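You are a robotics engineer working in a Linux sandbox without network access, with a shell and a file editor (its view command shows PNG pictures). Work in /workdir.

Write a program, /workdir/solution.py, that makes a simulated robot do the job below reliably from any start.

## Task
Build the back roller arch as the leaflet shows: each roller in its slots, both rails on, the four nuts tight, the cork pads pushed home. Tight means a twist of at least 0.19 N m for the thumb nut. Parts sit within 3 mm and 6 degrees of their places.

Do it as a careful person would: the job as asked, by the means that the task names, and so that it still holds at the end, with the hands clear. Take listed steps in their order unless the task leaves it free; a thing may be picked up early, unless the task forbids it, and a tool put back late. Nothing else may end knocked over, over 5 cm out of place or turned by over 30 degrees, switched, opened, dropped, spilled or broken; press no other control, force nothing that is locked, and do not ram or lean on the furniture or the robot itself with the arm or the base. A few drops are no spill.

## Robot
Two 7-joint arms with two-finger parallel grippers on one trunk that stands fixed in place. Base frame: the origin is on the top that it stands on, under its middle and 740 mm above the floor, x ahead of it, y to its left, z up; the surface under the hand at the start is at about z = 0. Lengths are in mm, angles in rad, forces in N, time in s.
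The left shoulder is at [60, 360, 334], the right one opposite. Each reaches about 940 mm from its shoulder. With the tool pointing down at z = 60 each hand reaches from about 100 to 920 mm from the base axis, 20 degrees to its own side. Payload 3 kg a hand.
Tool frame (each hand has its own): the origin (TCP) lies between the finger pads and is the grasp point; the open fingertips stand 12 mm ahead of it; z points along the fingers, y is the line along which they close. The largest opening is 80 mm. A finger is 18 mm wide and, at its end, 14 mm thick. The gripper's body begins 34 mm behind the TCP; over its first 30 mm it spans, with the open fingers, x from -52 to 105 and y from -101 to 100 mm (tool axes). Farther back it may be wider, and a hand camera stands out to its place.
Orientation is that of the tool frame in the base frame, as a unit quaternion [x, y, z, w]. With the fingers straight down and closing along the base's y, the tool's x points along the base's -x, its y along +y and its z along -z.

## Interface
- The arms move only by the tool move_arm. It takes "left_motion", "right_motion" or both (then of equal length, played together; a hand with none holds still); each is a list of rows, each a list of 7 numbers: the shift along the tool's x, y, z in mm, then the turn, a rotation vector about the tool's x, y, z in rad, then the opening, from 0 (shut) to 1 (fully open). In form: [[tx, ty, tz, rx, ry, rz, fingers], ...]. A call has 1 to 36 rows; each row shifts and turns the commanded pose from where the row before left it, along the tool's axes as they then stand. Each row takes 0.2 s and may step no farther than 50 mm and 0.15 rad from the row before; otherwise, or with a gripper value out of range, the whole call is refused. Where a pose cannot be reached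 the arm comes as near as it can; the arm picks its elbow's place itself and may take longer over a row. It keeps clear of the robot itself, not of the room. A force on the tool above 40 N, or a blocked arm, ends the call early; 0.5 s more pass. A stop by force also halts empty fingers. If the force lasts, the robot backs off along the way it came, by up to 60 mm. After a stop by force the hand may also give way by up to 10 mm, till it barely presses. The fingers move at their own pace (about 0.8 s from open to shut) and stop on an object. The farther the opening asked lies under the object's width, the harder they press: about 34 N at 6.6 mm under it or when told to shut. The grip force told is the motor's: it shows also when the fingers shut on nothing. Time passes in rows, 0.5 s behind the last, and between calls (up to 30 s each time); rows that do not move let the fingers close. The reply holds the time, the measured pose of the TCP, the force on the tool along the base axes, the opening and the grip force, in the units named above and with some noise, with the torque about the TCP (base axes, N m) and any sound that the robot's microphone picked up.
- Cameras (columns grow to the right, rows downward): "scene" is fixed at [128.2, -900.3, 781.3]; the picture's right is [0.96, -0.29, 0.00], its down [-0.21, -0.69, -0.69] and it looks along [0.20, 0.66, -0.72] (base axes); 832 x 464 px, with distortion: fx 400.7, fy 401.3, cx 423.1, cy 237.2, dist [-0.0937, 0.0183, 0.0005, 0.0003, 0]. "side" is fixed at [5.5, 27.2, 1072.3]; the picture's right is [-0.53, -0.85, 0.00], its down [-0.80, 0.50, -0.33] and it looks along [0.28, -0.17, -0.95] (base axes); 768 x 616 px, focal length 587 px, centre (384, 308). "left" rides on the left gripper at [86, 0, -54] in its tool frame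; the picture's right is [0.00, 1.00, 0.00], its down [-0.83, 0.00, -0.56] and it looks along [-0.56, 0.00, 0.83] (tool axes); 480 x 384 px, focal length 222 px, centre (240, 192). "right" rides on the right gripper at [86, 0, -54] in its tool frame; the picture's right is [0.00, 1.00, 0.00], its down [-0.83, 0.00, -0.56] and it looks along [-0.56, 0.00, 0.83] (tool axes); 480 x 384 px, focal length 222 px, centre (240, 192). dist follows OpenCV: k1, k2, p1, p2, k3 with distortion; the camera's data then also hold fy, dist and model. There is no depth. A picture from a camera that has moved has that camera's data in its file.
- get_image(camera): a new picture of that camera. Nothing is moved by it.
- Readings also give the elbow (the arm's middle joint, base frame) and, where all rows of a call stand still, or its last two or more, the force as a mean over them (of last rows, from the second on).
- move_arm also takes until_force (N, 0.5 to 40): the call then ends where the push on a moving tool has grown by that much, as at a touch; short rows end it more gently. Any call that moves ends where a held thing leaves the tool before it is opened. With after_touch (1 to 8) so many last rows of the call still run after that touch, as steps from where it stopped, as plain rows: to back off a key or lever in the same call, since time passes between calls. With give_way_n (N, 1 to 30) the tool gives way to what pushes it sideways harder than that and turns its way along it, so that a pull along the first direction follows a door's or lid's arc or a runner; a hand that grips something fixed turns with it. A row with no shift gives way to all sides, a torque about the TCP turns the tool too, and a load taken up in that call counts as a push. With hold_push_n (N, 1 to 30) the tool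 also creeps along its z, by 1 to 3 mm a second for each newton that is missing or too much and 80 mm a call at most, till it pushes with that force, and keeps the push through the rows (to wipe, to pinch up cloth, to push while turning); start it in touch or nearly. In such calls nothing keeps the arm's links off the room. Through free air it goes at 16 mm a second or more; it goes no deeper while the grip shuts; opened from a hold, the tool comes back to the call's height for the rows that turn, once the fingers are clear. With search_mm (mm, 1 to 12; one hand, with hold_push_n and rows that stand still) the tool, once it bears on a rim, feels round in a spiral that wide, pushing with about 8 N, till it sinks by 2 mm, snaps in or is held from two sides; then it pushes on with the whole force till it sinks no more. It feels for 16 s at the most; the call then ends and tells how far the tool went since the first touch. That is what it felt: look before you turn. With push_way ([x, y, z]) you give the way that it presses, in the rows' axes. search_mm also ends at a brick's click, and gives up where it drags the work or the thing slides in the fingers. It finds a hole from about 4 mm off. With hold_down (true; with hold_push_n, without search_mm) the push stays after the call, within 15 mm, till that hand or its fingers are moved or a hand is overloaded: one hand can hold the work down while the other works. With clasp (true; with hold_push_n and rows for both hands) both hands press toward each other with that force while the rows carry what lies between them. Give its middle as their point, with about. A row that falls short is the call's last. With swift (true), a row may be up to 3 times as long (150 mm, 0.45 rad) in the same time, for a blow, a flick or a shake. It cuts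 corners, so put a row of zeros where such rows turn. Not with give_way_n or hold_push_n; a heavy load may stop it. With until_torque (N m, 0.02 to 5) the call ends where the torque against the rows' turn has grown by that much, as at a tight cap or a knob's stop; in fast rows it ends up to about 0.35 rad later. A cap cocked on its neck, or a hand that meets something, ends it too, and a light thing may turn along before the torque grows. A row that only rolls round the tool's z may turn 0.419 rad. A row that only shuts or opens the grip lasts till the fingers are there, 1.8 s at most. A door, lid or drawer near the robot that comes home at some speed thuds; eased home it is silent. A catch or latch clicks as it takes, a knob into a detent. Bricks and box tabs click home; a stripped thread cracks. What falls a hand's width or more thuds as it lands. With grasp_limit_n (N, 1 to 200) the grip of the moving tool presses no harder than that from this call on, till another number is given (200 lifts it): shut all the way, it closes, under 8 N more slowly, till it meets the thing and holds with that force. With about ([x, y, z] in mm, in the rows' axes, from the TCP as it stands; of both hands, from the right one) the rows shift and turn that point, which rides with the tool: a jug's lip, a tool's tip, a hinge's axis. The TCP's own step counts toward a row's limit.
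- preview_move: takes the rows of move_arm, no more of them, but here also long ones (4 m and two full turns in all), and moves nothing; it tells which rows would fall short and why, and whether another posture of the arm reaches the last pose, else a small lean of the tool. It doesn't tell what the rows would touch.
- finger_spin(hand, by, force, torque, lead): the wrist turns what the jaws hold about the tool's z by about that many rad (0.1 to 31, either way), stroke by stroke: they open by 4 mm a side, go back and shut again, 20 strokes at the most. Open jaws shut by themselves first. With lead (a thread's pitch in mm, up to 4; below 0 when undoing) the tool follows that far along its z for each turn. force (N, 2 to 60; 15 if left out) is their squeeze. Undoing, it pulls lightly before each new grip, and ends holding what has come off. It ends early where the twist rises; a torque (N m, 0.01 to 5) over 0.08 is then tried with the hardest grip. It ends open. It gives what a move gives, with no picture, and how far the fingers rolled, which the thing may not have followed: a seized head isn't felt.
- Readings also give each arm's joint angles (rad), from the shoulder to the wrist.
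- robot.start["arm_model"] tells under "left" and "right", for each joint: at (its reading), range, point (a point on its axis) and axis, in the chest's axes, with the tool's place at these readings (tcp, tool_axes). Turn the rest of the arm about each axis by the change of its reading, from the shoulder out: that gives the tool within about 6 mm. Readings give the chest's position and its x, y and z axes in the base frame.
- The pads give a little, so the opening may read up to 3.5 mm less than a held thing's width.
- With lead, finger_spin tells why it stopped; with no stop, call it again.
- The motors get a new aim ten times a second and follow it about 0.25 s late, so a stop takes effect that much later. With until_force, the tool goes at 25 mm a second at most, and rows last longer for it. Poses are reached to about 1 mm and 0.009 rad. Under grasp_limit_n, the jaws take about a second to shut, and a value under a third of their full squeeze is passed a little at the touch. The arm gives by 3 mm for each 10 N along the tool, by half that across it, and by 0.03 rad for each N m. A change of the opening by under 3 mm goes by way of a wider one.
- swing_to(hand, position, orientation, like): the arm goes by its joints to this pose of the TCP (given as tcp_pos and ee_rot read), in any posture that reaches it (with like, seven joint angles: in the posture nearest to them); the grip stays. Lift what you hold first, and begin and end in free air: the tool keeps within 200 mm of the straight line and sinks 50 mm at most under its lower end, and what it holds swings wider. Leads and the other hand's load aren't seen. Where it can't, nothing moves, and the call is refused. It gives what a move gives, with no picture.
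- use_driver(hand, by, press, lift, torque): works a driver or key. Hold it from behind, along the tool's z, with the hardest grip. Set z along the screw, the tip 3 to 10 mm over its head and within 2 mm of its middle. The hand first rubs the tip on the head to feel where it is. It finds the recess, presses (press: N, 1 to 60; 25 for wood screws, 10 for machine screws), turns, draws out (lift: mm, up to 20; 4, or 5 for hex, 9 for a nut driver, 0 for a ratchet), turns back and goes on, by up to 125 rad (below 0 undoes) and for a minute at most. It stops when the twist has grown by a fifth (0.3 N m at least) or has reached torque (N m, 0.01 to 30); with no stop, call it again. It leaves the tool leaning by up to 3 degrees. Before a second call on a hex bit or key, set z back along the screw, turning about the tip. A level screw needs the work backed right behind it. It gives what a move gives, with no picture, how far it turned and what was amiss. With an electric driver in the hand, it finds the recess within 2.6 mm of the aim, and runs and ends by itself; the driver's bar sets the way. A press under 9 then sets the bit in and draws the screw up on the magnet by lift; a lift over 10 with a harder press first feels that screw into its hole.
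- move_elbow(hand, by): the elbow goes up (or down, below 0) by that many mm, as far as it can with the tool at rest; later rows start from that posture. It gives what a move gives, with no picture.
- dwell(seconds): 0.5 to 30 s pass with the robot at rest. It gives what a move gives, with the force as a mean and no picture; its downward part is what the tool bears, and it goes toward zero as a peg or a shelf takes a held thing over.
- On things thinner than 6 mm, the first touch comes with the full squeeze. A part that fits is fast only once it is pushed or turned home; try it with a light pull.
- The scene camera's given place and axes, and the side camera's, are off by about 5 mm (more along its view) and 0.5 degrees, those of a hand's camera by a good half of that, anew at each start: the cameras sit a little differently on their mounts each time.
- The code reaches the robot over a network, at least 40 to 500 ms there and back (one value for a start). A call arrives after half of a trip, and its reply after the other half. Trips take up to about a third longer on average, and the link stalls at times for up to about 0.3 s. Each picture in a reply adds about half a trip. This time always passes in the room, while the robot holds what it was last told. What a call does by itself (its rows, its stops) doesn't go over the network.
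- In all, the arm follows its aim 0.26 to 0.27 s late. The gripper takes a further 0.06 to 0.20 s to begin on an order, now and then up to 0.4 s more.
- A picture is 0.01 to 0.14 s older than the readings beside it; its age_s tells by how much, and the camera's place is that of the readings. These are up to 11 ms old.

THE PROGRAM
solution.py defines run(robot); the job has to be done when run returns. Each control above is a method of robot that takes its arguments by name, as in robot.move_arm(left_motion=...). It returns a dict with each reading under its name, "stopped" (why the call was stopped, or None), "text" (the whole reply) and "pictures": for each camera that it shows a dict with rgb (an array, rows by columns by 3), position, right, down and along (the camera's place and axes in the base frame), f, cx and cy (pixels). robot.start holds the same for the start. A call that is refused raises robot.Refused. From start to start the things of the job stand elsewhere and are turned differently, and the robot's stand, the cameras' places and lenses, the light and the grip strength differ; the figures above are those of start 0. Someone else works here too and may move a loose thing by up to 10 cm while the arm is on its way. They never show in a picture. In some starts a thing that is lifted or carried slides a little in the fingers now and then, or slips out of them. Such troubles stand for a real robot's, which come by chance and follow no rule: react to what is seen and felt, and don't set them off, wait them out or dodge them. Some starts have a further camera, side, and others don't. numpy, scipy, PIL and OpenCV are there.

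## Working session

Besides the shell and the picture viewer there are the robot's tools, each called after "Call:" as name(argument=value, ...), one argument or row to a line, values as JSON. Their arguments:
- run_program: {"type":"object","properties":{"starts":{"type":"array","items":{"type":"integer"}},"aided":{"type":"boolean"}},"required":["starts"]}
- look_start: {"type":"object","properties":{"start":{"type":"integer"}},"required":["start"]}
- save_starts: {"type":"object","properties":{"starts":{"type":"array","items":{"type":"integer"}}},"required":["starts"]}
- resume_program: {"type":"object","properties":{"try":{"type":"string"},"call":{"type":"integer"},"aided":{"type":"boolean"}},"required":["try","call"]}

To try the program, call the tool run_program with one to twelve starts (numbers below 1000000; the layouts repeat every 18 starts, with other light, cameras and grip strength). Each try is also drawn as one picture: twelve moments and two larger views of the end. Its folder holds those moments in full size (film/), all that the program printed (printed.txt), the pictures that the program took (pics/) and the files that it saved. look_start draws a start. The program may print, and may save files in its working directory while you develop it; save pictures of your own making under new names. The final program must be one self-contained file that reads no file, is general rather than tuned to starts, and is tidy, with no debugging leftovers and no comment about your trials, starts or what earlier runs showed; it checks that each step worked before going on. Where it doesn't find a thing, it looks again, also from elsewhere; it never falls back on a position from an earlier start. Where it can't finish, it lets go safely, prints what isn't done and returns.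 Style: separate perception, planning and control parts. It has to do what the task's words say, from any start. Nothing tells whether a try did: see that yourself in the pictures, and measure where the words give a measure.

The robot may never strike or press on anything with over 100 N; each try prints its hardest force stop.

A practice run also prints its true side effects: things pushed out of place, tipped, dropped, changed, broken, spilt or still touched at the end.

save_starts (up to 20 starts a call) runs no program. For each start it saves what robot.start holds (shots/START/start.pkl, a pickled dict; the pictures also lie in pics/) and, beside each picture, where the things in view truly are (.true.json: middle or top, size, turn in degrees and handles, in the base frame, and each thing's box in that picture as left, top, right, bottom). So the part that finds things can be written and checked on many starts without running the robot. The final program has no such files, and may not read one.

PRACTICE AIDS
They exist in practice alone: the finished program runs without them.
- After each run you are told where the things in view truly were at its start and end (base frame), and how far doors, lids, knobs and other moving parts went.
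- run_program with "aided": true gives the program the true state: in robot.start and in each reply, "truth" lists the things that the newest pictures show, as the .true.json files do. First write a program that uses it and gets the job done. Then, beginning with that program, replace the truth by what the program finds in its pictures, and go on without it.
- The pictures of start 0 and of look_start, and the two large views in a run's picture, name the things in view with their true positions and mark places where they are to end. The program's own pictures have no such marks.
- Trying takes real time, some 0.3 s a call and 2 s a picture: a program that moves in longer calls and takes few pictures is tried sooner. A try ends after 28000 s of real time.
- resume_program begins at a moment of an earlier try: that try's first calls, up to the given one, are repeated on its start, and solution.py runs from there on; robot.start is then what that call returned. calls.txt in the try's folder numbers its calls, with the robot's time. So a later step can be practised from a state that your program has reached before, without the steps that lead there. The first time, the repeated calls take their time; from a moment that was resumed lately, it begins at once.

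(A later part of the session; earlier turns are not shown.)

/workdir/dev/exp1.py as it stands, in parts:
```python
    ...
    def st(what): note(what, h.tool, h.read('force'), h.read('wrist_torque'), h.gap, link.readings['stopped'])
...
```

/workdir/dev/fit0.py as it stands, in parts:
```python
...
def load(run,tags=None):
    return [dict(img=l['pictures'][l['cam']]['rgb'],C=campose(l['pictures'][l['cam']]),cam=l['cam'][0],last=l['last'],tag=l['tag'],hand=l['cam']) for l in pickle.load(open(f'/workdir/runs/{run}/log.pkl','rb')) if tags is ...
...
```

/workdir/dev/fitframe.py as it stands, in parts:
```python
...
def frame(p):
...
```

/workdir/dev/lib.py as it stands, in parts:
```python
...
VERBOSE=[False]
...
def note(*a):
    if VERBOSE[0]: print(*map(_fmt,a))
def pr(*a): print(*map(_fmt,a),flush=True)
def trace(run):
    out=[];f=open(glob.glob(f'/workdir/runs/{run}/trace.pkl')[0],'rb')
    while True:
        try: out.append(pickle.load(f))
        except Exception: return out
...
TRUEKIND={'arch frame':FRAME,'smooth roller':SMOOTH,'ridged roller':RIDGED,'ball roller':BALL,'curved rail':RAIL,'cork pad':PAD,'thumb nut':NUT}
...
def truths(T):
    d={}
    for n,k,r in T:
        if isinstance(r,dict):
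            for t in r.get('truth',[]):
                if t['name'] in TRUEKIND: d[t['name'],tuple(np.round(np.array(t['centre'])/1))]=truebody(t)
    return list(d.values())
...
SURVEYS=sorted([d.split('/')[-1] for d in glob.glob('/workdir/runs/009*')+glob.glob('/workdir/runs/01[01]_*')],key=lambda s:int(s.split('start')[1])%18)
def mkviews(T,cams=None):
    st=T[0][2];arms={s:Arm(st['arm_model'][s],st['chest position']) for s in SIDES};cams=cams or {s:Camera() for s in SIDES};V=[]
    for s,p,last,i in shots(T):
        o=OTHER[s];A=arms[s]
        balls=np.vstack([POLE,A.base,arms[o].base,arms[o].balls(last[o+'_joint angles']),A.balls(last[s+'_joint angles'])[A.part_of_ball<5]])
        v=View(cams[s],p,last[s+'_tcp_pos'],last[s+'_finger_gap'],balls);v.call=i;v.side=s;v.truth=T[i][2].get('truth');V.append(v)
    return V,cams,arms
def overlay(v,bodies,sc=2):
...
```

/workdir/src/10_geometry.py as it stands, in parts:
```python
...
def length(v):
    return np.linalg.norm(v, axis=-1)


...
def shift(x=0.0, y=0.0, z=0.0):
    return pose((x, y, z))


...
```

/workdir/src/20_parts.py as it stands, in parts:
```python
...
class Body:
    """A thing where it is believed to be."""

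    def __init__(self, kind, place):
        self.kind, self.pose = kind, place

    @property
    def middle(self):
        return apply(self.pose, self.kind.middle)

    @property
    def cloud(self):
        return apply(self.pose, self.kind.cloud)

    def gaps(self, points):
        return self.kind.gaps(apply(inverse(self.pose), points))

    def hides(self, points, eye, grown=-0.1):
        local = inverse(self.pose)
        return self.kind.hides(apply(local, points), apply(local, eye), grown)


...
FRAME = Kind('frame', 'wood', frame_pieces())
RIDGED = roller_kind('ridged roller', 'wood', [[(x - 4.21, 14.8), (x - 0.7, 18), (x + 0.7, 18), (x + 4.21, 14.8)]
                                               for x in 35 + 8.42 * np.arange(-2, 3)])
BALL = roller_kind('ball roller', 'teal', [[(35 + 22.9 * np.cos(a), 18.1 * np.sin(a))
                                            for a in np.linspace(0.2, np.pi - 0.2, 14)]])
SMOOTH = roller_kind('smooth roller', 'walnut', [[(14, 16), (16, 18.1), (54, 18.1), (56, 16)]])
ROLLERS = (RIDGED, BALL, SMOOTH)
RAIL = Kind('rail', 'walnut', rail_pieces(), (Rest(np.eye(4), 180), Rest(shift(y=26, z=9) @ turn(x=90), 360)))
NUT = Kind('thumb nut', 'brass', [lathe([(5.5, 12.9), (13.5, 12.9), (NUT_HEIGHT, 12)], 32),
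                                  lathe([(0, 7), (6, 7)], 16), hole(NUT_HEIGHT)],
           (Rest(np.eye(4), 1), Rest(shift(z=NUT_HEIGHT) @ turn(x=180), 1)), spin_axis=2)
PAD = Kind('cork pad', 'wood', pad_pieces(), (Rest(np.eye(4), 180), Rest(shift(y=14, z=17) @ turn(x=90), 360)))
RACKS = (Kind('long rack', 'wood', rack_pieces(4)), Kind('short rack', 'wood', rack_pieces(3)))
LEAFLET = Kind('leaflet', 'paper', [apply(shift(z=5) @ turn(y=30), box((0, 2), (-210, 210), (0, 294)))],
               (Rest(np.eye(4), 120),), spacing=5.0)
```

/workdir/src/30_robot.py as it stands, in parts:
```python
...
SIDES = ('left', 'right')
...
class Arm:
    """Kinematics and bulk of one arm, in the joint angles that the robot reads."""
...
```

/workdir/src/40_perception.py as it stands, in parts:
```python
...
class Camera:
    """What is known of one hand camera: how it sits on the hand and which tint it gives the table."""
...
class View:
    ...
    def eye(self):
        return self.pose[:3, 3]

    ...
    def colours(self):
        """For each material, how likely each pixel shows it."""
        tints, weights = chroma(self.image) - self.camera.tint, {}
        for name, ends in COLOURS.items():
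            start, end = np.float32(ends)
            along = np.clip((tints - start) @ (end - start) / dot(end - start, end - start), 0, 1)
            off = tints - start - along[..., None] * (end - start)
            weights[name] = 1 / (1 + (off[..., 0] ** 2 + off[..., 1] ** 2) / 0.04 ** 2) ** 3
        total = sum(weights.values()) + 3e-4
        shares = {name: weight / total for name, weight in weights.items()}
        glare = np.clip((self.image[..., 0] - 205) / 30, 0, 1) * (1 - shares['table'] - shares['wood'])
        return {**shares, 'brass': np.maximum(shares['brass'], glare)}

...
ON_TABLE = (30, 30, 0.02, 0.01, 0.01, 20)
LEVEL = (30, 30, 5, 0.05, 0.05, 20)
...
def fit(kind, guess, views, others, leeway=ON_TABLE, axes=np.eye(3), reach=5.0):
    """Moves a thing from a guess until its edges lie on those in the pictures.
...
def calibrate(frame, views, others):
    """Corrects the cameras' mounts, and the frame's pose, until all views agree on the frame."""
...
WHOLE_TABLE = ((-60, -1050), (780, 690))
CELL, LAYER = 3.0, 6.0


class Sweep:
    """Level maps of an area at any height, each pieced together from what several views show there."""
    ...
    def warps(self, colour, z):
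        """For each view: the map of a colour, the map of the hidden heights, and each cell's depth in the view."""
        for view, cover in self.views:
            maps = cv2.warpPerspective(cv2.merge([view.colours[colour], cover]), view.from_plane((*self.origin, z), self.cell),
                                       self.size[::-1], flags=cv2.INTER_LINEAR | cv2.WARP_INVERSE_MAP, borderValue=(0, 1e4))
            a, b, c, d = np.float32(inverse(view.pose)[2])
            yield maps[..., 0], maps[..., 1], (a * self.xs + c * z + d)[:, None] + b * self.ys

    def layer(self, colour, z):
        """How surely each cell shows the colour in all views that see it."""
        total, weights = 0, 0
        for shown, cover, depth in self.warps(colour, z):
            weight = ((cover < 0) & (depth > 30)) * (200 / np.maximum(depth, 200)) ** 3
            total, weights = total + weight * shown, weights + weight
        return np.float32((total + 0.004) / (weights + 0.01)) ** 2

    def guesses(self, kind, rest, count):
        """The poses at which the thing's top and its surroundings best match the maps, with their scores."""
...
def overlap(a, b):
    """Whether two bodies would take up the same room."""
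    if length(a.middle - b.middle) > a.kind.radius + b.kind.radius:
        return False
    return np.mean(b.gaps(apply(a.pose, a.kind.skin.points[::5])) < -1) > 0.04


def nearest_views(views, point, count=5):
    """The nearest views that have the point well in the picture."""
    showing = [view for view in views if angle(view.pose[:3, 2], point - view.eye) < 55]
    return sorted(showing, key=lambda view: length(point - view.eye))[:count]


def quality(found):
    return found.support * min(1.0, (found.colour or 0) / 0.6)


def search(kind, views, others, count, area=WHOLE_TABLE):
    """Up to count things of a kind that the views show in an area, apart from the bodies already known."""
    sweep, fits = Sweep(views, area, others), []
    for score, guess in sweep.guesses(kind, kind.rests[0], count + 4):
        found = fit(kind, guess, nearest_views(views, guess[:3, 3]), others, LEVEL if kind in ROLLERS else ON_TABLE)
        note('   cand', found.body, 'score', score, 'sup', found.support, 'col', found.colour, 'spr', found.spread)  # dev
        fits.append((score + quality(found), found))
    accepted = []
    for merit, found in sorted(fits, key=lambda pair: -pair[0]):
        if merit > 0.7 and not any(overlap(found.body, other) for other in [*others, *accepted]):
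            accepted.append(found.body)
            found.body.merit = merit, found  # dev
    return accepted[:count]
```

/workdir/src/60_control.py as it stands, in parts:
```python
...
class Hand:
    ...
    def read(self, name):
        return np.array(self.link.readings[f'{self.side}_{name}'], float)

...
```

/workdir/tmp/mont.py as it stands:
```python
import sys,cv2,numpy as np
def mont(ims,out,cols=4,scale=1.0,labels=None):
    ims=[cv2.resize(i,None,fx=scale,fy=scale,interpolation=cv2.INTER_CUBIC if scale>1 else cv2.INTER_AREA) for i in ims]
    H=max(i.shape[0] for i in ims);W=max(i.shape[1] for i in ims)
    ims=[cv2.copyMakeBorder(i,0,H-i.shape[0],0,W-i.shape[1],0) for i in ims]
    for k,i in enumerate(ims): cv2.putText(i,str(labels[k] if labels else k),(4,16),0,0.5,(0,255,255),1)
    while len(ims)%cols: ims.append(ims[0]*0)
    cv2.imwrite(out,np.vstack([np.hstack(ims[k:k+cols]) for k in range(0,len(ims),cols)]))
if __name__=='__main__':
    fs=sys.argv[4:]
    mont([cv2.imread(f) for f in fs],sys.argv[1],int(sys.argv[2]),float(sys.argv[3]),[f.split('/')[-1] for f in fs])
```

View /workdir/tmp/m.png

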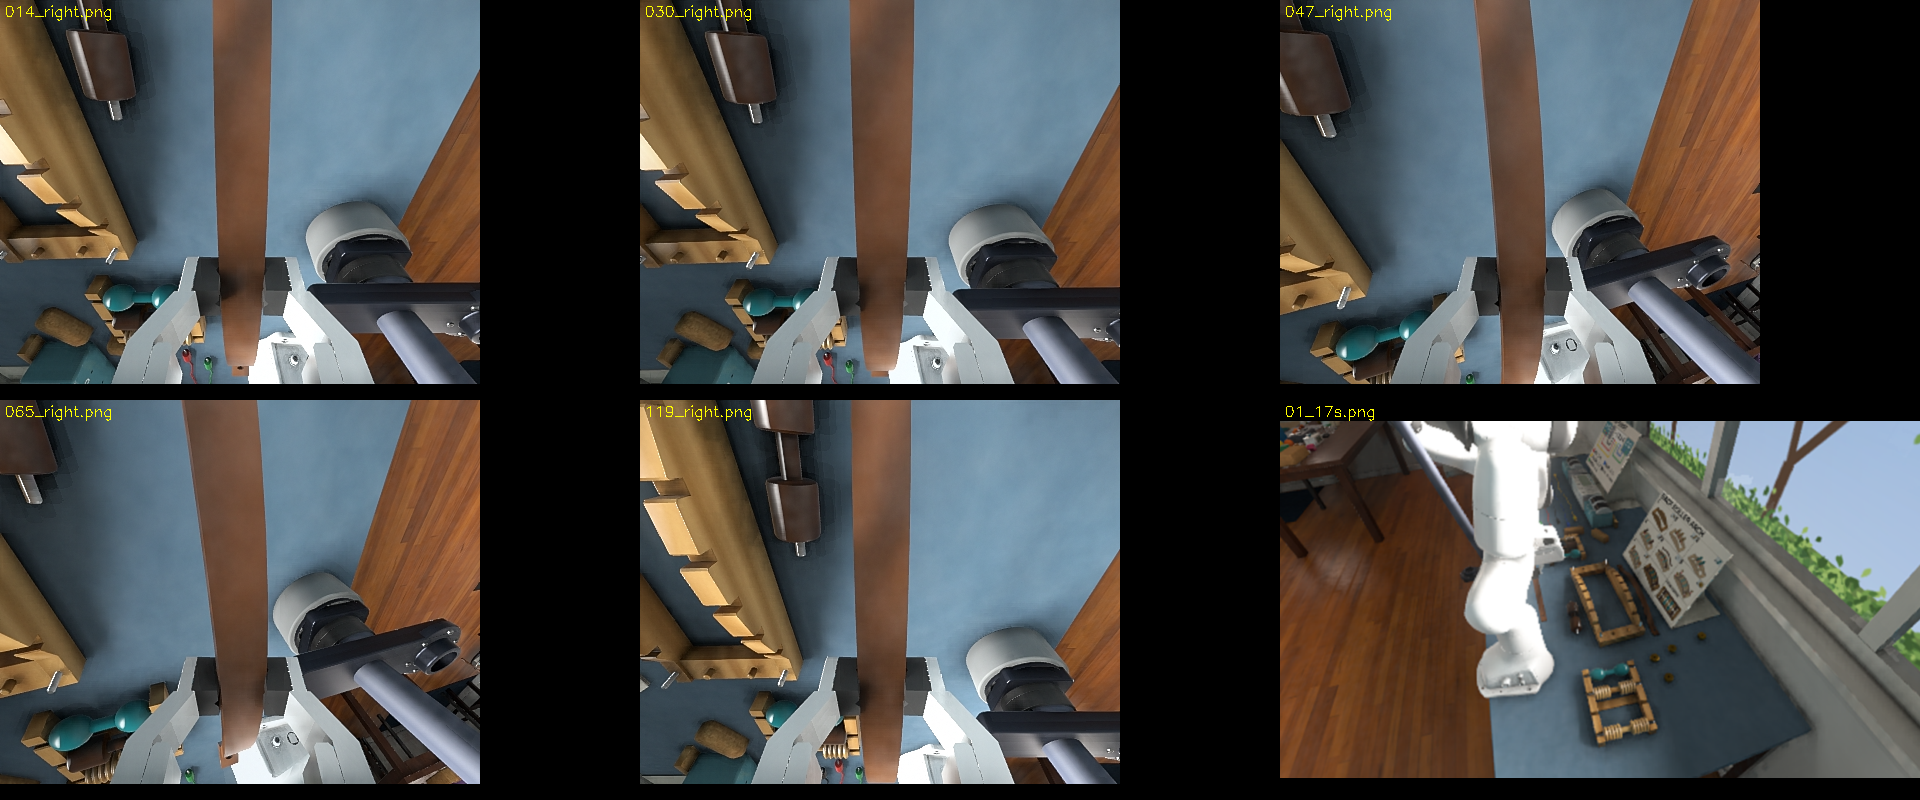

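```bash
cd /workdir/dev && cat > t12.py <<'E'
from lib import *
T=trace('014_start0');st=T[0][2];A=Arm(st['arm_model']['right'],st['chest position'])
for i in (7,9,10,12,23,24,37,38,52,53,66,67,80,81,95,96,107,108):
    r=T[i][2]
    if 'right_joint angles' in r: pr(i,T[i][0],r['right_tcp_pos'],np.array(r['right_joint angles']),r['right_force'],r['right_wrist_torque'])
print(A.low,A.high)
print(T[48][2]['text'][:300]); print(T[108][2]['stopped'])
E
python3 t12.py
```

```text
7 swing_to [133.10 -120.80 94.20] [ 0.25  0.3   1.23  2.72  2.37 -0.42 -2.5 ] [-0.70 0.00 -0.40] [-0.01 -0.04 0.00]
9 move_arm [133.60 -119.50 53.60] [ 0.63  0.34  0.89  2.77  2.09 -0.3  -2.16] [-0.40 -0.80 0.90] [0.01 0.01 0.03]
10 move_arm [131.60 -119.90 153.60] [-0.34  0.25  1.78  2.68  2.67 -0.57 -2.84] [0.40 1.70 -0.10] [0.02 -0.06 0.13]
12 swing_to [133.70 -120.30 154.60] [-0.35  0.26  1.78  2.68  2.66 -0.57 -2.84] [-0.10 -1.00 0.10] [0.01 0.05 -0.02]
23 move_arm [133.00 -120.40 48.70] [ 0.72  0.34  0.81  2.77  2.09 -0.28 -2.16] [0.10 0.00 0.50] [0.07 0.03 0.03]
24 move_arm [135.00 -120.70 148.60] [-0.29  0.27  1.72  2.68  2.63 -0.56 -2.81] [0.00 0.50 -0.40] [0.02 0.00 0.01]
37 move_arm [133.40 -119.40 48.90] [ 0.01  0.14  1.24  3.03  0.73  0.2  -1.03] [1.00 1.20 0.40] [0.03 -0.01 0.01]
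38 move_arm [134.40 -120.70 148.90] [ 0.37 -0.74  0.98  3.03  1.04  1.06 -1.15] [0.10 0.10 -0.40] [-0.02 -0.07 0.11]
52 move_arm [135.80 -99.40 50.30] [ 0.76  0.08  0.56  2.96  0.91  0.29 -1.14] [-0.40 -0.60 -0.40] [-0.01 0.01 0.01]
53 move_arm [135.20 -98.90 150.80] [ 0.76 -0.47  0.52  3.01  0.73  0.79 -0.92] [-0.80 -0.10 -0.30] [-0.01 0.01 0.01]
66 move_arm [150.50 -98.50 55.60] [ 0.76  0.06  0.5   2.95  0.81  0.33 -1.11] [-0.40 -0.70 0.10] [0.12 -0.02 -0.03]
67 move_arm [151.20 -99.80 154.90] [ 0.75 -0.45  0.46  2.99  0.66  0.79 -0.93] [-0.40 0.80 -0.40] [0.01 -0.02 -0.01]
80 move_arm [163.30 -122.40 54.60] [-0.28 -0.49  1.77  2.95  1.44  0.62 -1.47] [0.00 0.10 1.00] [-0.03 0.01 0.01]
81 move_arm [163.40 -123.10 155.40] [ 0.29 -0.86  1.07  3.03  1.06  1.04 -1.2 ] [0.60 0.50 -0.50] [-0.03 0.04 0.04]
95 move_arm [165.30 -149.50 44.80] [ 0.51  0.3   0.9   2.89  1.81 -0.24 -2.  ] [0.60 -0.60 0.40] [-0.13 0.00 0.02]
96 move_arm [165.30 -150.20 145.30] [-0.51  0.34  1.83  2.75  2.51 -0.57 -2.83] [0.20 -0.40 0.10] [-0.04 0.01 -0.02]
107 swing_to [178.60 -122.00 92.10] [ 0.49 -0.17  0.65  3.    0.75  0.54 -1.16] [0.60 0.00 0.00] [0.01 0.00 -0.01]
108 move_arm [170.50 -122.10 61.80] [ 0.5   0.    0.66  2.99  0.78  0.37 -1.19] [-0.40 -0.30 0.90] [-0.01 0.01 0.03]
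[-2.86 -1.73 -2.86  0.1  -2.86 -0.58 -3.65] [2.86 1.73 2.86 3.04 2.86 3.12 2.08]
t: 64.6
left_tcp_pos: [299.7, 400.0, 349.9]
left_ee_rot: [-0.001, 1.0, 0.0, -0.002]
left_force: [1.4, -0.2, 0.4]
left_wrist_torque: [-0.01, 0.02, -0.01]
left_finger_gap: 80.0
left_gripper_force: 0.0
left_joint angles: [-0.127, -1.068, -0.031, 2.854, -0.028, 1.36, -0.134]
left_elbow: [-173.4, 335.5, 
stopped in row 9 (right hand): the force on the tool passed its limit at 40 N (the readings are from after the stop); the commanded pose is now the measured one
```

```bash
cd /workdir && python3 - <<'E'
p='src/40_perception.py';s=open(p).read()
s=s[:s.index("def quality(found):")]+'''def quality(found):
    return found.support * min(1.0, (found.colour or 0) / 0.6)


def search(kind, views, others, count, area=WHOLE_TABLE, any_way_up=False):
    """Up to count things of a kind that the views show in an area, apart from the bodies already known."""
    sweep, fits = Sweep(views, area, others), []
    for rest in kind.rests if any_way_up else kind.rests[:1]:
        for score, guess in sweep.guesses(kind, rest, count + 4):
            near, leeway = nearest_views(views, guess[:3, 3]), LEVEL if kind in ROLLERS else ON_TABLE
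            found = max((fit(kind, shift(z=z) @ guess, near, others, leeway) for z in ((0, 6) if kind in ROLLERS else (0,))),
                        key=quality)
            note('   cand', found.body, 'score', score, 'sup', found.support, 'col', found.colour, 'spr', found.spread)  # dev
            fits.append((score + 2 * quality(found), found))
    accepted = []
    for merit, found in sorted(fits, key=lambda pair: -pair[0]):
        if merit > 1.1 and quality(found) > SURE and not any(overlap(found.body, b) for b in [*others, *accepted]):
            accepted.append(found.body)
            found.body.merit = quality(found), found  # dev
    return accepted[:count]


# ======================================================================================
# Perception: the whole scene
# ======================================================================================

class Room:
    """The table top and whatever stands on it that has no model: a map of heights, carved by the views."""
    CELL, TALL = 6.0, 700.0

    def __init__(self, views, bodies):
        self.sweep = Sweep(views, WHOLE_TABLE, bodies, self.CELL)
        self.grid = np.dstack(np.meshgrid(self.sweep.xs, self.sweep.ys, indexing='ij'))
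        ground = self.sweep.layer('table', 0)
        taken = np.zeros(ground.shape, bool)
        for body in bodies:
            taken[self.cells(body.cloud)] = True
        taken = ndimage.binary_dilation(taken, iterations=2)
        labels = ndimage.label(ground > 0.5)[0]
        near_edge, right_edge = self.grid[labels == np.argmax(np.bincount(labels[labels > 0]))].min(0)
        x, y = self.grid.transpose(2, 0, 1)
        on_table = (x > near_edge + 30) & (y > right_edge + 30)
        strange = (ground < 0.08) | ((ground < 0.25) & (x > 500))
        self.heights = self.carve(ndimage.binary_opening(strange & ~taken & (on_table | (x > 700)), np.ones((2, 2))))
        self.bare = ndimage.binary_erosion(((ground > 0.4) | taken) & on_table, iterations=3)

    def cells(self, points):
        cells = np.round((points[:, :2] - self.sweep.origin) / self.CELL).astype(int)
        return tuple(np.clip(cells, 0, self.sweep.size - 1).T)

    def carve(self, standing):
        """Each cell's column rises until a view sees the table or a known thing through it."""
        heights = np.zeros(standing.shape)
        for z in (12, 20, 30, 45, 60, 80, 100, 130, 170, 220, 280):
            heights[standing] = z
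            for table, cover, depth in self.sweep.warps('table', z):
                through = (depth > 30) & (cover < min(z, 90)) & ((table > 0.9) | (cover > 0))
                standing = standing & ~ndimage.binary_opening(through, np.ones((3, 3)))
        return np.where(standing, self.TALL, heights)

    def is_bare(self, points):
        return self.bare[self.cells(points)].all()

    @cached_property
    def cloud(self):
        beside = ndimage.minimum_filter(self.heights, 3)
        low = (self.heights > 0) & (self.heights < self.TALL)
        points = [np.c_[self.grid[low], self.heights[low]]]
        for z in (*range(6, 130, 8), *range(130, int(self.TALL), 20)):
            wall = self.grid[(beside < z) & (z < self.heights)]
            points.append(np.c_[wall, np.full(len(wall), z)])
        return np.vstack(points)


def unseen_room():
    """A lid over all that might stand on the table, to keep above until the table has been seen."""
    grid = np.mgrid[-100:900:20, -1100:900:20].reshape(2, -1).T
    return np.c_[grid, np.interp(grid[:, 0], (440, 660, 680), (100, 400, 900))]


class Scene:
    """What is known of the table and of the things on it."""
    COUNTS = {LEAFLET: 1, RAIL: 2, BALL: 2, SMOOTH: 2, RACKS[0]: 1, RACKS[1]: 1, PAD: 2, RIDGED: 3, NUT: 4}

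    def __init__(self):
        self.cameras = {side: Camera() for side in SIDES}
        self.bodies, self.frame, self.room = [], None, None

    def others(self, *bodies):
        return [body for body in self.bodies if body not in bodies]

    def loose(self, kind):
        return [body for body in self.bodies if body.kind is kind and body.seat is None]

    def missing(self, kind):
        return self.COUNTS[kind] - sum(body.kind is kind for body in self.bodies)

    def obstacles(self, *without):
        return [self.room.cloud if self.room else unseen_room()] + [body.cloud for body in self.others(*without)]

    def move_frame(self, place):
        self.frame.pose = place
        for body in self.bodies:
            if body.seat is not None:
                body.pose = place @ body.seat

    def spot_frame(self, views):
        """Finds the frame roughly, by its colour alone; True if it is there."""
        for score, guess in Sweep(views, WHOLE_TABLE, []).guesses(FRAME, FRAME.rests[0], 1):
            if score > 0.4:
                self.frame = Body(FRAME, guess)
                self.bodies = [self.frame]
                return True
        return False

    def add_missing(self, views, area=WHOLE_TABLE, any_way_up=False):
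        for kind in self.COUNTS:
            if self.missing(kind):
                self.bodies += search(kind, views, self.bodies, self.missing(kind), area, any_way_up)
'''
s=s.replace("CELL, LAYER = 3.0, 6.0","CELL, LAYER = 3.0, 6.0\nSURE = 0.35")
open(p,'w').write(s)
p='src/20_parts.py';s=open(p).read()
s=s.replace('''    """A thing where it is believed to be."""
''','''    """A thing where it is believed to be. Once it is built in, its seat is its pose on the frame."""
''').replace("self.kind, self.pose = kind, place","self.kind, self.pose, self.seat = kind, place, None")
open(p,'w').write(s)
E
cd dev && cat > t11.py <<'E'
from lib import *
VERBOSE[0]=len(sys.argv)==2
for i in map(int,sys.argv[1:]):
    run=SURVEYS[i];T=trace(run);B=truths(T);t0=time.time();S=Scene();V,cams,arms=mkviews(T,S.cameras)
    S.spot_frame(V);calibrate(S.frame,V,[]);S.add_missing(V);S.room=Room(V,S.bodies)
    print(i,[k.name for k in S.COUNTS if S.missing(k)],*[b.kind.name[:2]+'%.0f'%(100*b.merit[0])+('/%.1f'%min(length(o.middle-b.middle) for o in B if o.kind is b.kind) if b.kind in TRUEKIND.values() else '') for b in S.bodies[1:]],len(S.room.cloud),'%.0fs'%(time.time()-t0),flush=True)
    S.room.sweep.views=[]
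    pickle.dump(([(b.kind.name,b.pose) for b in S.bodies],S.room,arms),open(f'/workdir/tmp/scene{i}.pkl','wb'))
if VERBOSE[0]: mont([overlay(V[j],S.bodies,1.7) for j in(2,5,9,11)],'/workdir/tmp/m.png',2)
E
cat >> lib.py <<'E'
KIND={k.name:k for k in (FRAME,*ROLLERS,RAIL,NUT,PAD,*RACKS,LEAFLET)}
def loadscene(i):
    B,room,arms=pickle.load(open(f'/workdir/tmp/scene{i}.pkl','rb'));S=Scene();S.bodies=[Body(KIND[n],p) for n,p in B];S.frame=S.bodies[0];S.room=room
    return S,arms
def topview(S,sc=0.33,extra=()):
    r=S.room;im=np.zeros(r.heights.shape+(3,),np.uint8);im[r.bare]=(90,60,40)
    col=cv2.applyColorMap(np.uint8(np.clip(r.heights,0,255)),cv2.COLORMAP_JET);im[r.heights>0]=col[r.heights>0]
    im=cv2.resize(im,None,fx=6*sc,fy=6*sc,interpolation=cv2.INTER_NEAREST)
    for P,c in [(b.cloud,(255,255,255)) for b in S.bodies]+[(e,(0,255,0)) for e in extra]:
        q=np.clip(((P[:,:2]-r.sweep.origin+3)*sc).astype(int),0,np.array(im.shape[:2])-1);im[q[:,0],q[:,1]]=c
    return np.ascontiguousarray(im[::-1,::-1])
E
(python3 t11.py 0 1 2 3 4 5 6 7 8 > /tmp/a.txt 2>&1 &  python3 t11.py 9 10 11 12 13 14 15 16 17 > /tmp/b.txt 2>&1; wait); cat /tmp/a.txt /tmp/b.txt; python3 -c "
from lib import *
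mont([topview(loadscene(i)[0]) for i in range(18)],'/workdir/tmp/m.png',3)"
```

```text
0 ['short rack'] le88 ra88/0.8 ra76/0.3 ba65/0.3 ba61/0.5 sm57/0.6 sm56/1.7 lo50 co83/0.4 co78/0.9 ri73/0.2 ri77/0.5 ri72/0.4 th74/0.8 th74/0.6 th71/0.8 th69/0.6 27312 10s
1 [] le52 ra79/0.4 ra80/1.2 ba70/0.8 ba61/1.0 sm62/0.5 sm55/1.4 lo49 sh64 co84/0.5 co77/0.5 ri72/0.7 ri78/0.4 ri71/0.5 th76/1.0 th74/1.1 th72/0.7 th67/0.8 30494 9s
2 ['ridged roller'] le76 ra78/0.4 ra59/1.1 ba60/1.3 ba62/0.8 sm54/2.3 sm51/1.1 lo50 sh60 co84/0.8 co82/1.2 ri64/0.4 ri62/0.7 th70/1.1 th69/0.6 th73/0.9 th63/0.9 25159 9s
3 [] le89 ra73/0.5 ra73/0.8 ba66/0.4 ba48/0.6 sm62/1.1 sm58/0.8 lo50 sh42 co69/0.4 co73/0.9 ri74/0.3 ri74/0.4 ri63/0.4 th68/0.7 th66/0.6 th68/0.7 th61/0.8 25627 9s
4 [] le74 ra86/0.8 ra80/0.6 ba63/1.2 ba50/1.1 sm71/1.0 sm51/1.4 lo57 sh61 co83/0.7 co78/0.7 ri74/0.7 ri78/0.3 ri69/0.9 th76/0.6 th77/0.6 th68/0.7 th78/0.5 27716 9s
5 [] le88 ra76/0.8 ra71/0.3 ba61/0.9 ba65/0.7 sm62/1.2 sm55/0.8 lo54 sh49 co81/0.4 co75/0.4 ri75/0.5 ri74/1.1 ri72/0.4 th70/0.6 th70/0.7 th67/1.0 th68/0.7 29131 9s
6 [] le97 ra85/0.6 ra69/0.8 ba56/1.1 ba50/2.2 sm59/1.1 sm46/1.2 lo56 sh55 co87/0.5 co78/1.0 ri70/0.6 ri70/0.8 ri67/0.8 th67/0.7 th67/0.6 th67/0.7 th64/0.9 24257 9s
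7 [] le80 ra88/0.6 ra72/0.5 ba57/0.5 ba55/1.3 sm59/0.5 sm53/1.1 lo47 sh61 co76/0.4 co76/0.8 ri78/0.3 ri77/0.3 ri70/0.3 th66/0.6 th67/0.5 th63/0.6 th60/0.5 27389 9s
8 [] le89 ra82/0.6 ra76/0.3 ba68/1.1 ba54/2.4 sm58/1.2 sm55/0.9 lo56 sh61 co83/0.3 co77/0.9 ri80/0.2 ri77/0.7 ri77/0.8 th69/1.4 th71/1.2 th67/0.8 th70/0.7 34227 9s
9 [] le69 ra87/0.5 ra78/0.3 ba57/1.3 ba49/0.4 sm60/1.6 sm49/0.5 lo53 sh62 co87/1.0 co85/1.1 ri68/1.2 ri67/1.0 ri60/0.2 th73/1.1 th71/0.6 th71/0.7 th70/0.6 35159 10s
10 [] le72 ra83/0.3 ra45/0.3 ba64/0.8 ba63/0.6 sm57/2.0 sm47/0.7 lo50 sh51 co85/0.5 co79/0.2 ri72/0.6 ri70/0.9 ri56/0.4 th78/0.6 th75/0.6 th71/0.6 th71/0.7 25723 9s
11 [] le88 ra83/0.9 ra78/0.7 ba57/0.7 ba55/0.4 sm61/0.6 sm45/0.4 lo53 sh62 co84/0.3 co74/0.6 ri68/0.2 ri65/0.9 ri68/0.8 th76/0.7 th72/0.6 th74/0.5 th70/0.7 37974 9s
12 [] le92 ra73/0.1 ra73/0.4 ba65/0.5 ba57/1.5 sm52/1.0 sm46/2.1 lo49 sh70 co79/0.7 co41/0.9 ri77/0.5 ri63/0.6 ri58/0.5 th67/0.6 th63/1.1 th60/0.5 th62/0.6 24718 10s
13 [] le66 ra74/0.8 ra71/0.5 ba49/0.7 ba52/1.3 sm49/0.8 sm49/1.3 lo54 sh55 co90/0.3 co84/0.4 ri63/0.5 ri64/1.1 ri60/0.3 th65/0.8 th67/0.6 th68/0.8 th54/0.9 27269 9s
14 [] le83 ra78/0.8 ra72/0.4 ba68/0.4 ba54/0.8 sm62/1.9 sm48/1.6 lo48 sh52 co80/0.6 co73/0.4 ri78/0.5 ri72/0.6 ri67/0.4 th62/0.6 th62/0.8 th59/0.9 th64/0.6 31563 9s
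15 [] le94 ra87/0.6 ra72/0.8 ba64/0.2 ba62/0.4 sm56/0.8 sm55/1.3 lo54 sh60 co85/1.0 co79/0.7 ri80/0.4 ri76/0.9 ri66/0.8 th72/0.7 th71/0.6 th69/0.7 th67/0.6 27101 10s
16 [] le87 ra83/0.8 ra84/0.3 ba63/0.5 ba55/0.7 sm54/1.2 sm51/1.3 lo51 sh60 co86/0.5 co80/0.4 ri66/0.4 ri71/0.7 ri67/0.5 th72/0.6 th72/0.8 th70/0.6 th72/0.7 38718 9s
17 [] le83 ra69/0.9 ra66/0.7 ba67/1.0 ba53/0.8 sm45/0.9 sm40/1.6 lo47 sh47 co84/0.6 co76/0.2 ri67/0.6 ri66/0.2 ri59/1.0 th64/0.9 th59/1.3 th57/0.9 th57/1.4 24339 9s
```

View /workdir/tmp/m.png

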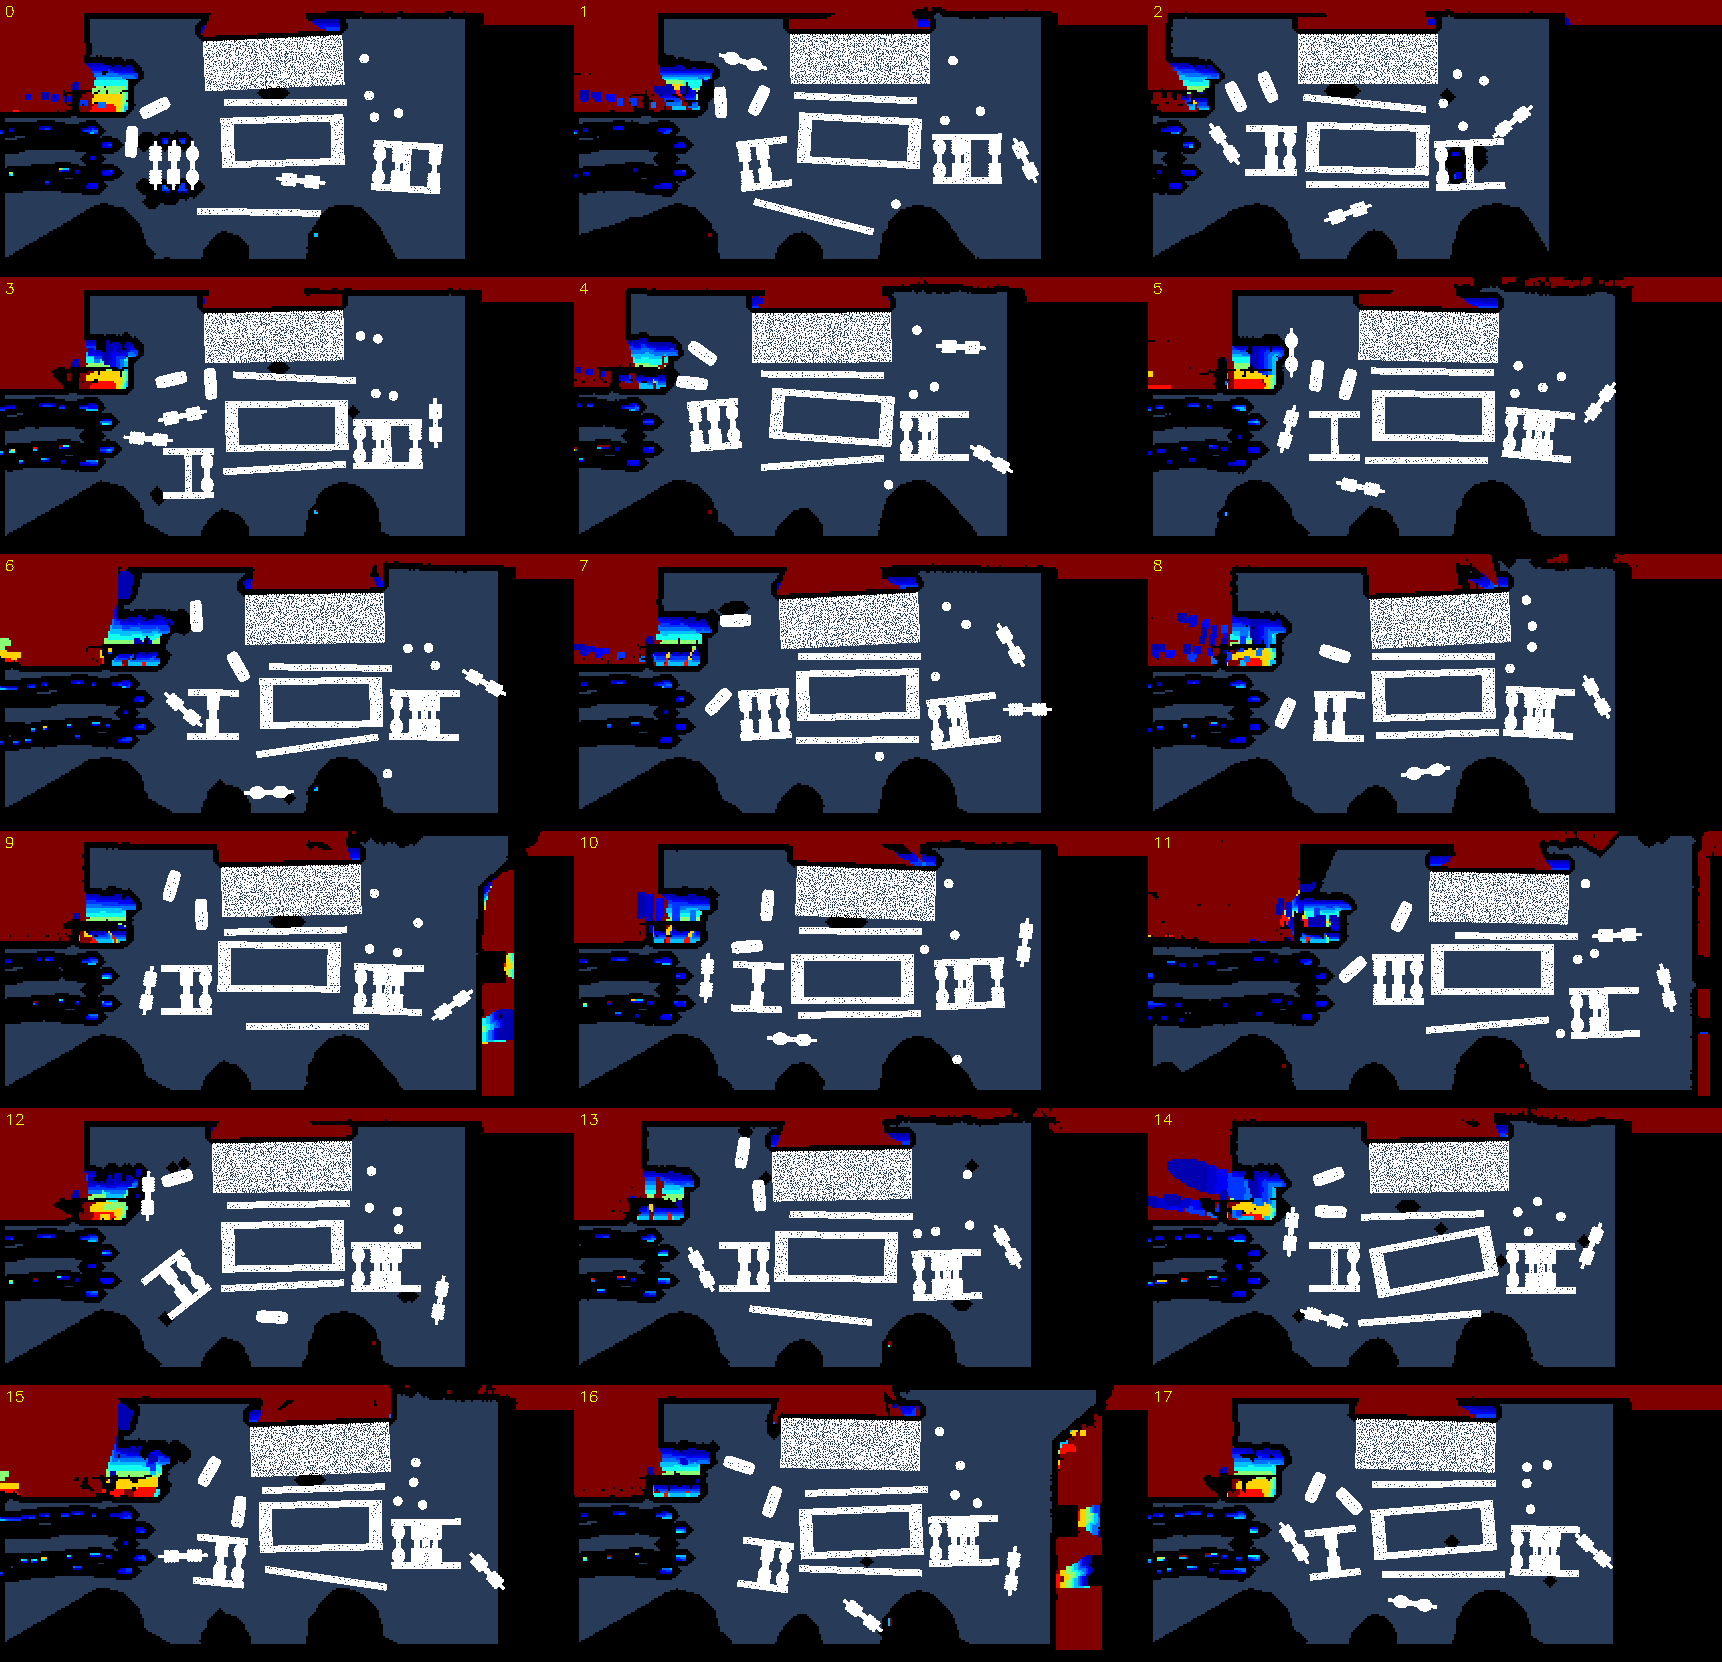

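```bash
cd /workdir && python3 - <<'E'
p='src/40_perception.py';s=open(p).read()
a=s.index("    def __init__(self, views, bodies):\n        self.sweep");b=s.index("    def is_bare(")
s=s[:a]+'''    def __init__(self, views, bodies):
        sweep = Sweep(views, WHOLE_TABLE, bodies, self.CELL)
        x, y = np.meshgrid(sweep.xs, sweep.ys, indexing='ij')
        self.grid, ground = np.dstack([x, y]), sweep.layer('table', 0)
        taken = np.zeros(ground.shape, bool)
        for body in bodies:
            taken[self.cells(body.cloud)] = True
        taken = ndimage.binary_dilation(taken, iterations=2)
        labels = ndimage.label(broad(ground > 0.5, 5))[0]
        table = labels == np.argmax(np.bincount(labels[labels > 0]))
        nearest, farthest = x.min(0, where=table, initial=1e4), x.max(0, where=table, initial=0)
        beyond = x > np.percentile(farthest[farthest > farthest.max() - 70], 20)
        on_table = ((x > np.percentile(nearest, 20) + 20) & ~beyond
                    & (y > np.median(y.min(1, where=table, initial=0)) + 20))
        strange = ((ground < 0.08) | ((ground < 0.25) & (x > 500))) & on_table & ~taken
        bulky = broad(ndimage.binary_closing(broad(strange, 3), iterations=3) | strange, 5)
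        self.heights = np.maximum(self.carve(sweep, bulky, table), 15 * broad(strange, 2))
        self.heights[beyond] = self.TALL
        self.bare = ndimage.binary_erosion(((ground > 0.4) | taken) & on_table, iterations=2)

    def cells(self, points):
        cells = np.round((points[..., :2] - self.grid[0, 0]) / self.CELL).astype(int)
        return tuple(np.moveaxis(np.clip(cells, 0, np.array(self.grid.shape[:2]) - 1), -1, 0))

    def carve(self, sweep, standing, table):
        """Each cell's column rises until a view sees the table or a known thing through it."""
        heights = np.zeros(standing.shape)
        for z in (20, 40, 60, 80, 100, 130, 170):
            heights[standing] = z
            for (view, _), (shown, cover, depth) in zip(sweep.views, sweep.warps('table', z)):
                below = view.eye[:2] + (self.grid - view.eye[:2]) * view.eye[2] / max(view.eye[2] - z, 1)
                through = (depth > 30) & (cover < min(z, 90)) & ((cover > 0) | (shown > 0.9) & table[self.cells(below)])
                standing = standing & ~broad(through, 3)
        return ndimage.grey_closing(np.where(standing, self.TALL, heights), 7) * (heights > 0)

'''+s[b:]
s=s.replace("class Room:",'''def broad(cells, width):
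    """Those of the marked cells that lie in patches at least so many cells wide."""
    return ndimage.binary_opening(cells, np.ones((width, width)))


class Room:''')
s=s.replace("return {**shares, 'brass': np.maximum(shares['brass'], glare)}","return {**shares, 'brass': np.maximum(shares['brass'], glare), 'wood': shares['wood'] + 0.8 * shares['brass']}")
s=s.replace("""        for kind in self.COUNTS:
            if self.missing(kind):""","""        \"\"\"Searches twice, since the things found first explain what hides the others.\"\"\"
        for kind in 2 * list(self.COUNTS):
            if self.missing(kind):""")
open(p,'w').write(s)
E
cd dev; sed -i 's/S.room.sweep.views=\[\]/pass/' t11.py; sed -i 's/r.sweep.origin/r.grid[0,0]/' lib.py
(python3 t11.py 0 1 2 3 4 5 6 7 8 > /tmp/a.txt 2>&1 &  python3 t11.py 9 10 11 12 13 14 15 16 17 > /tmp/b.txt 2>&1; wait); cat /tmp/a.txt /tmp/b.txt | cut -c1-30 | tr '\n' ';'; python3 -c "
from lib import *
mont([topview(loadscene(i)[0],0.25) for i in range(18)],'/workdir/tmp/m.png',3)"
```

```text
0 [] le88 ra88/0.8 ra76/0.3 ba;1 [] le52 ra79/0.4 ra80/1.2 ba;2 ['ridged roller'] le76 ra78/;3 [] le89 ra73/0.5 ra73/0.8 ba;4 [] le74 ra86/0.8 ra80/0.6 ba;5 [] le88 ra76/0.8 ra71/0.3 ba;6 [] le97 ra85/0.6 ra69/0.8 ba;7 [] le80 ra88/0.6 ra72/0.5 ba;8 [] le89 ra82/0.6 ra76/0.3 ba;9 [] le69 ra87/0.5 ra78/0.3 ba;10 [] le72 ra83/0.3 ra45/0.3 b;11 [] le88 ra83/0.9 ra78/0.7 b;12 [] le92 ra73/0.1 ra73/0.4 b;13 [] le66 ra74/0.8 ra71/0.5 b;14 [] le83 ra78/0.8 ra72/0.4 b;15 [] le94 ra87/0.6 ra72/0.8 b;16 [] le87 ra83/0.8 ra84/0.3 b;17 [] le83 ra69/0.9 ra66/0.7 b;
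```

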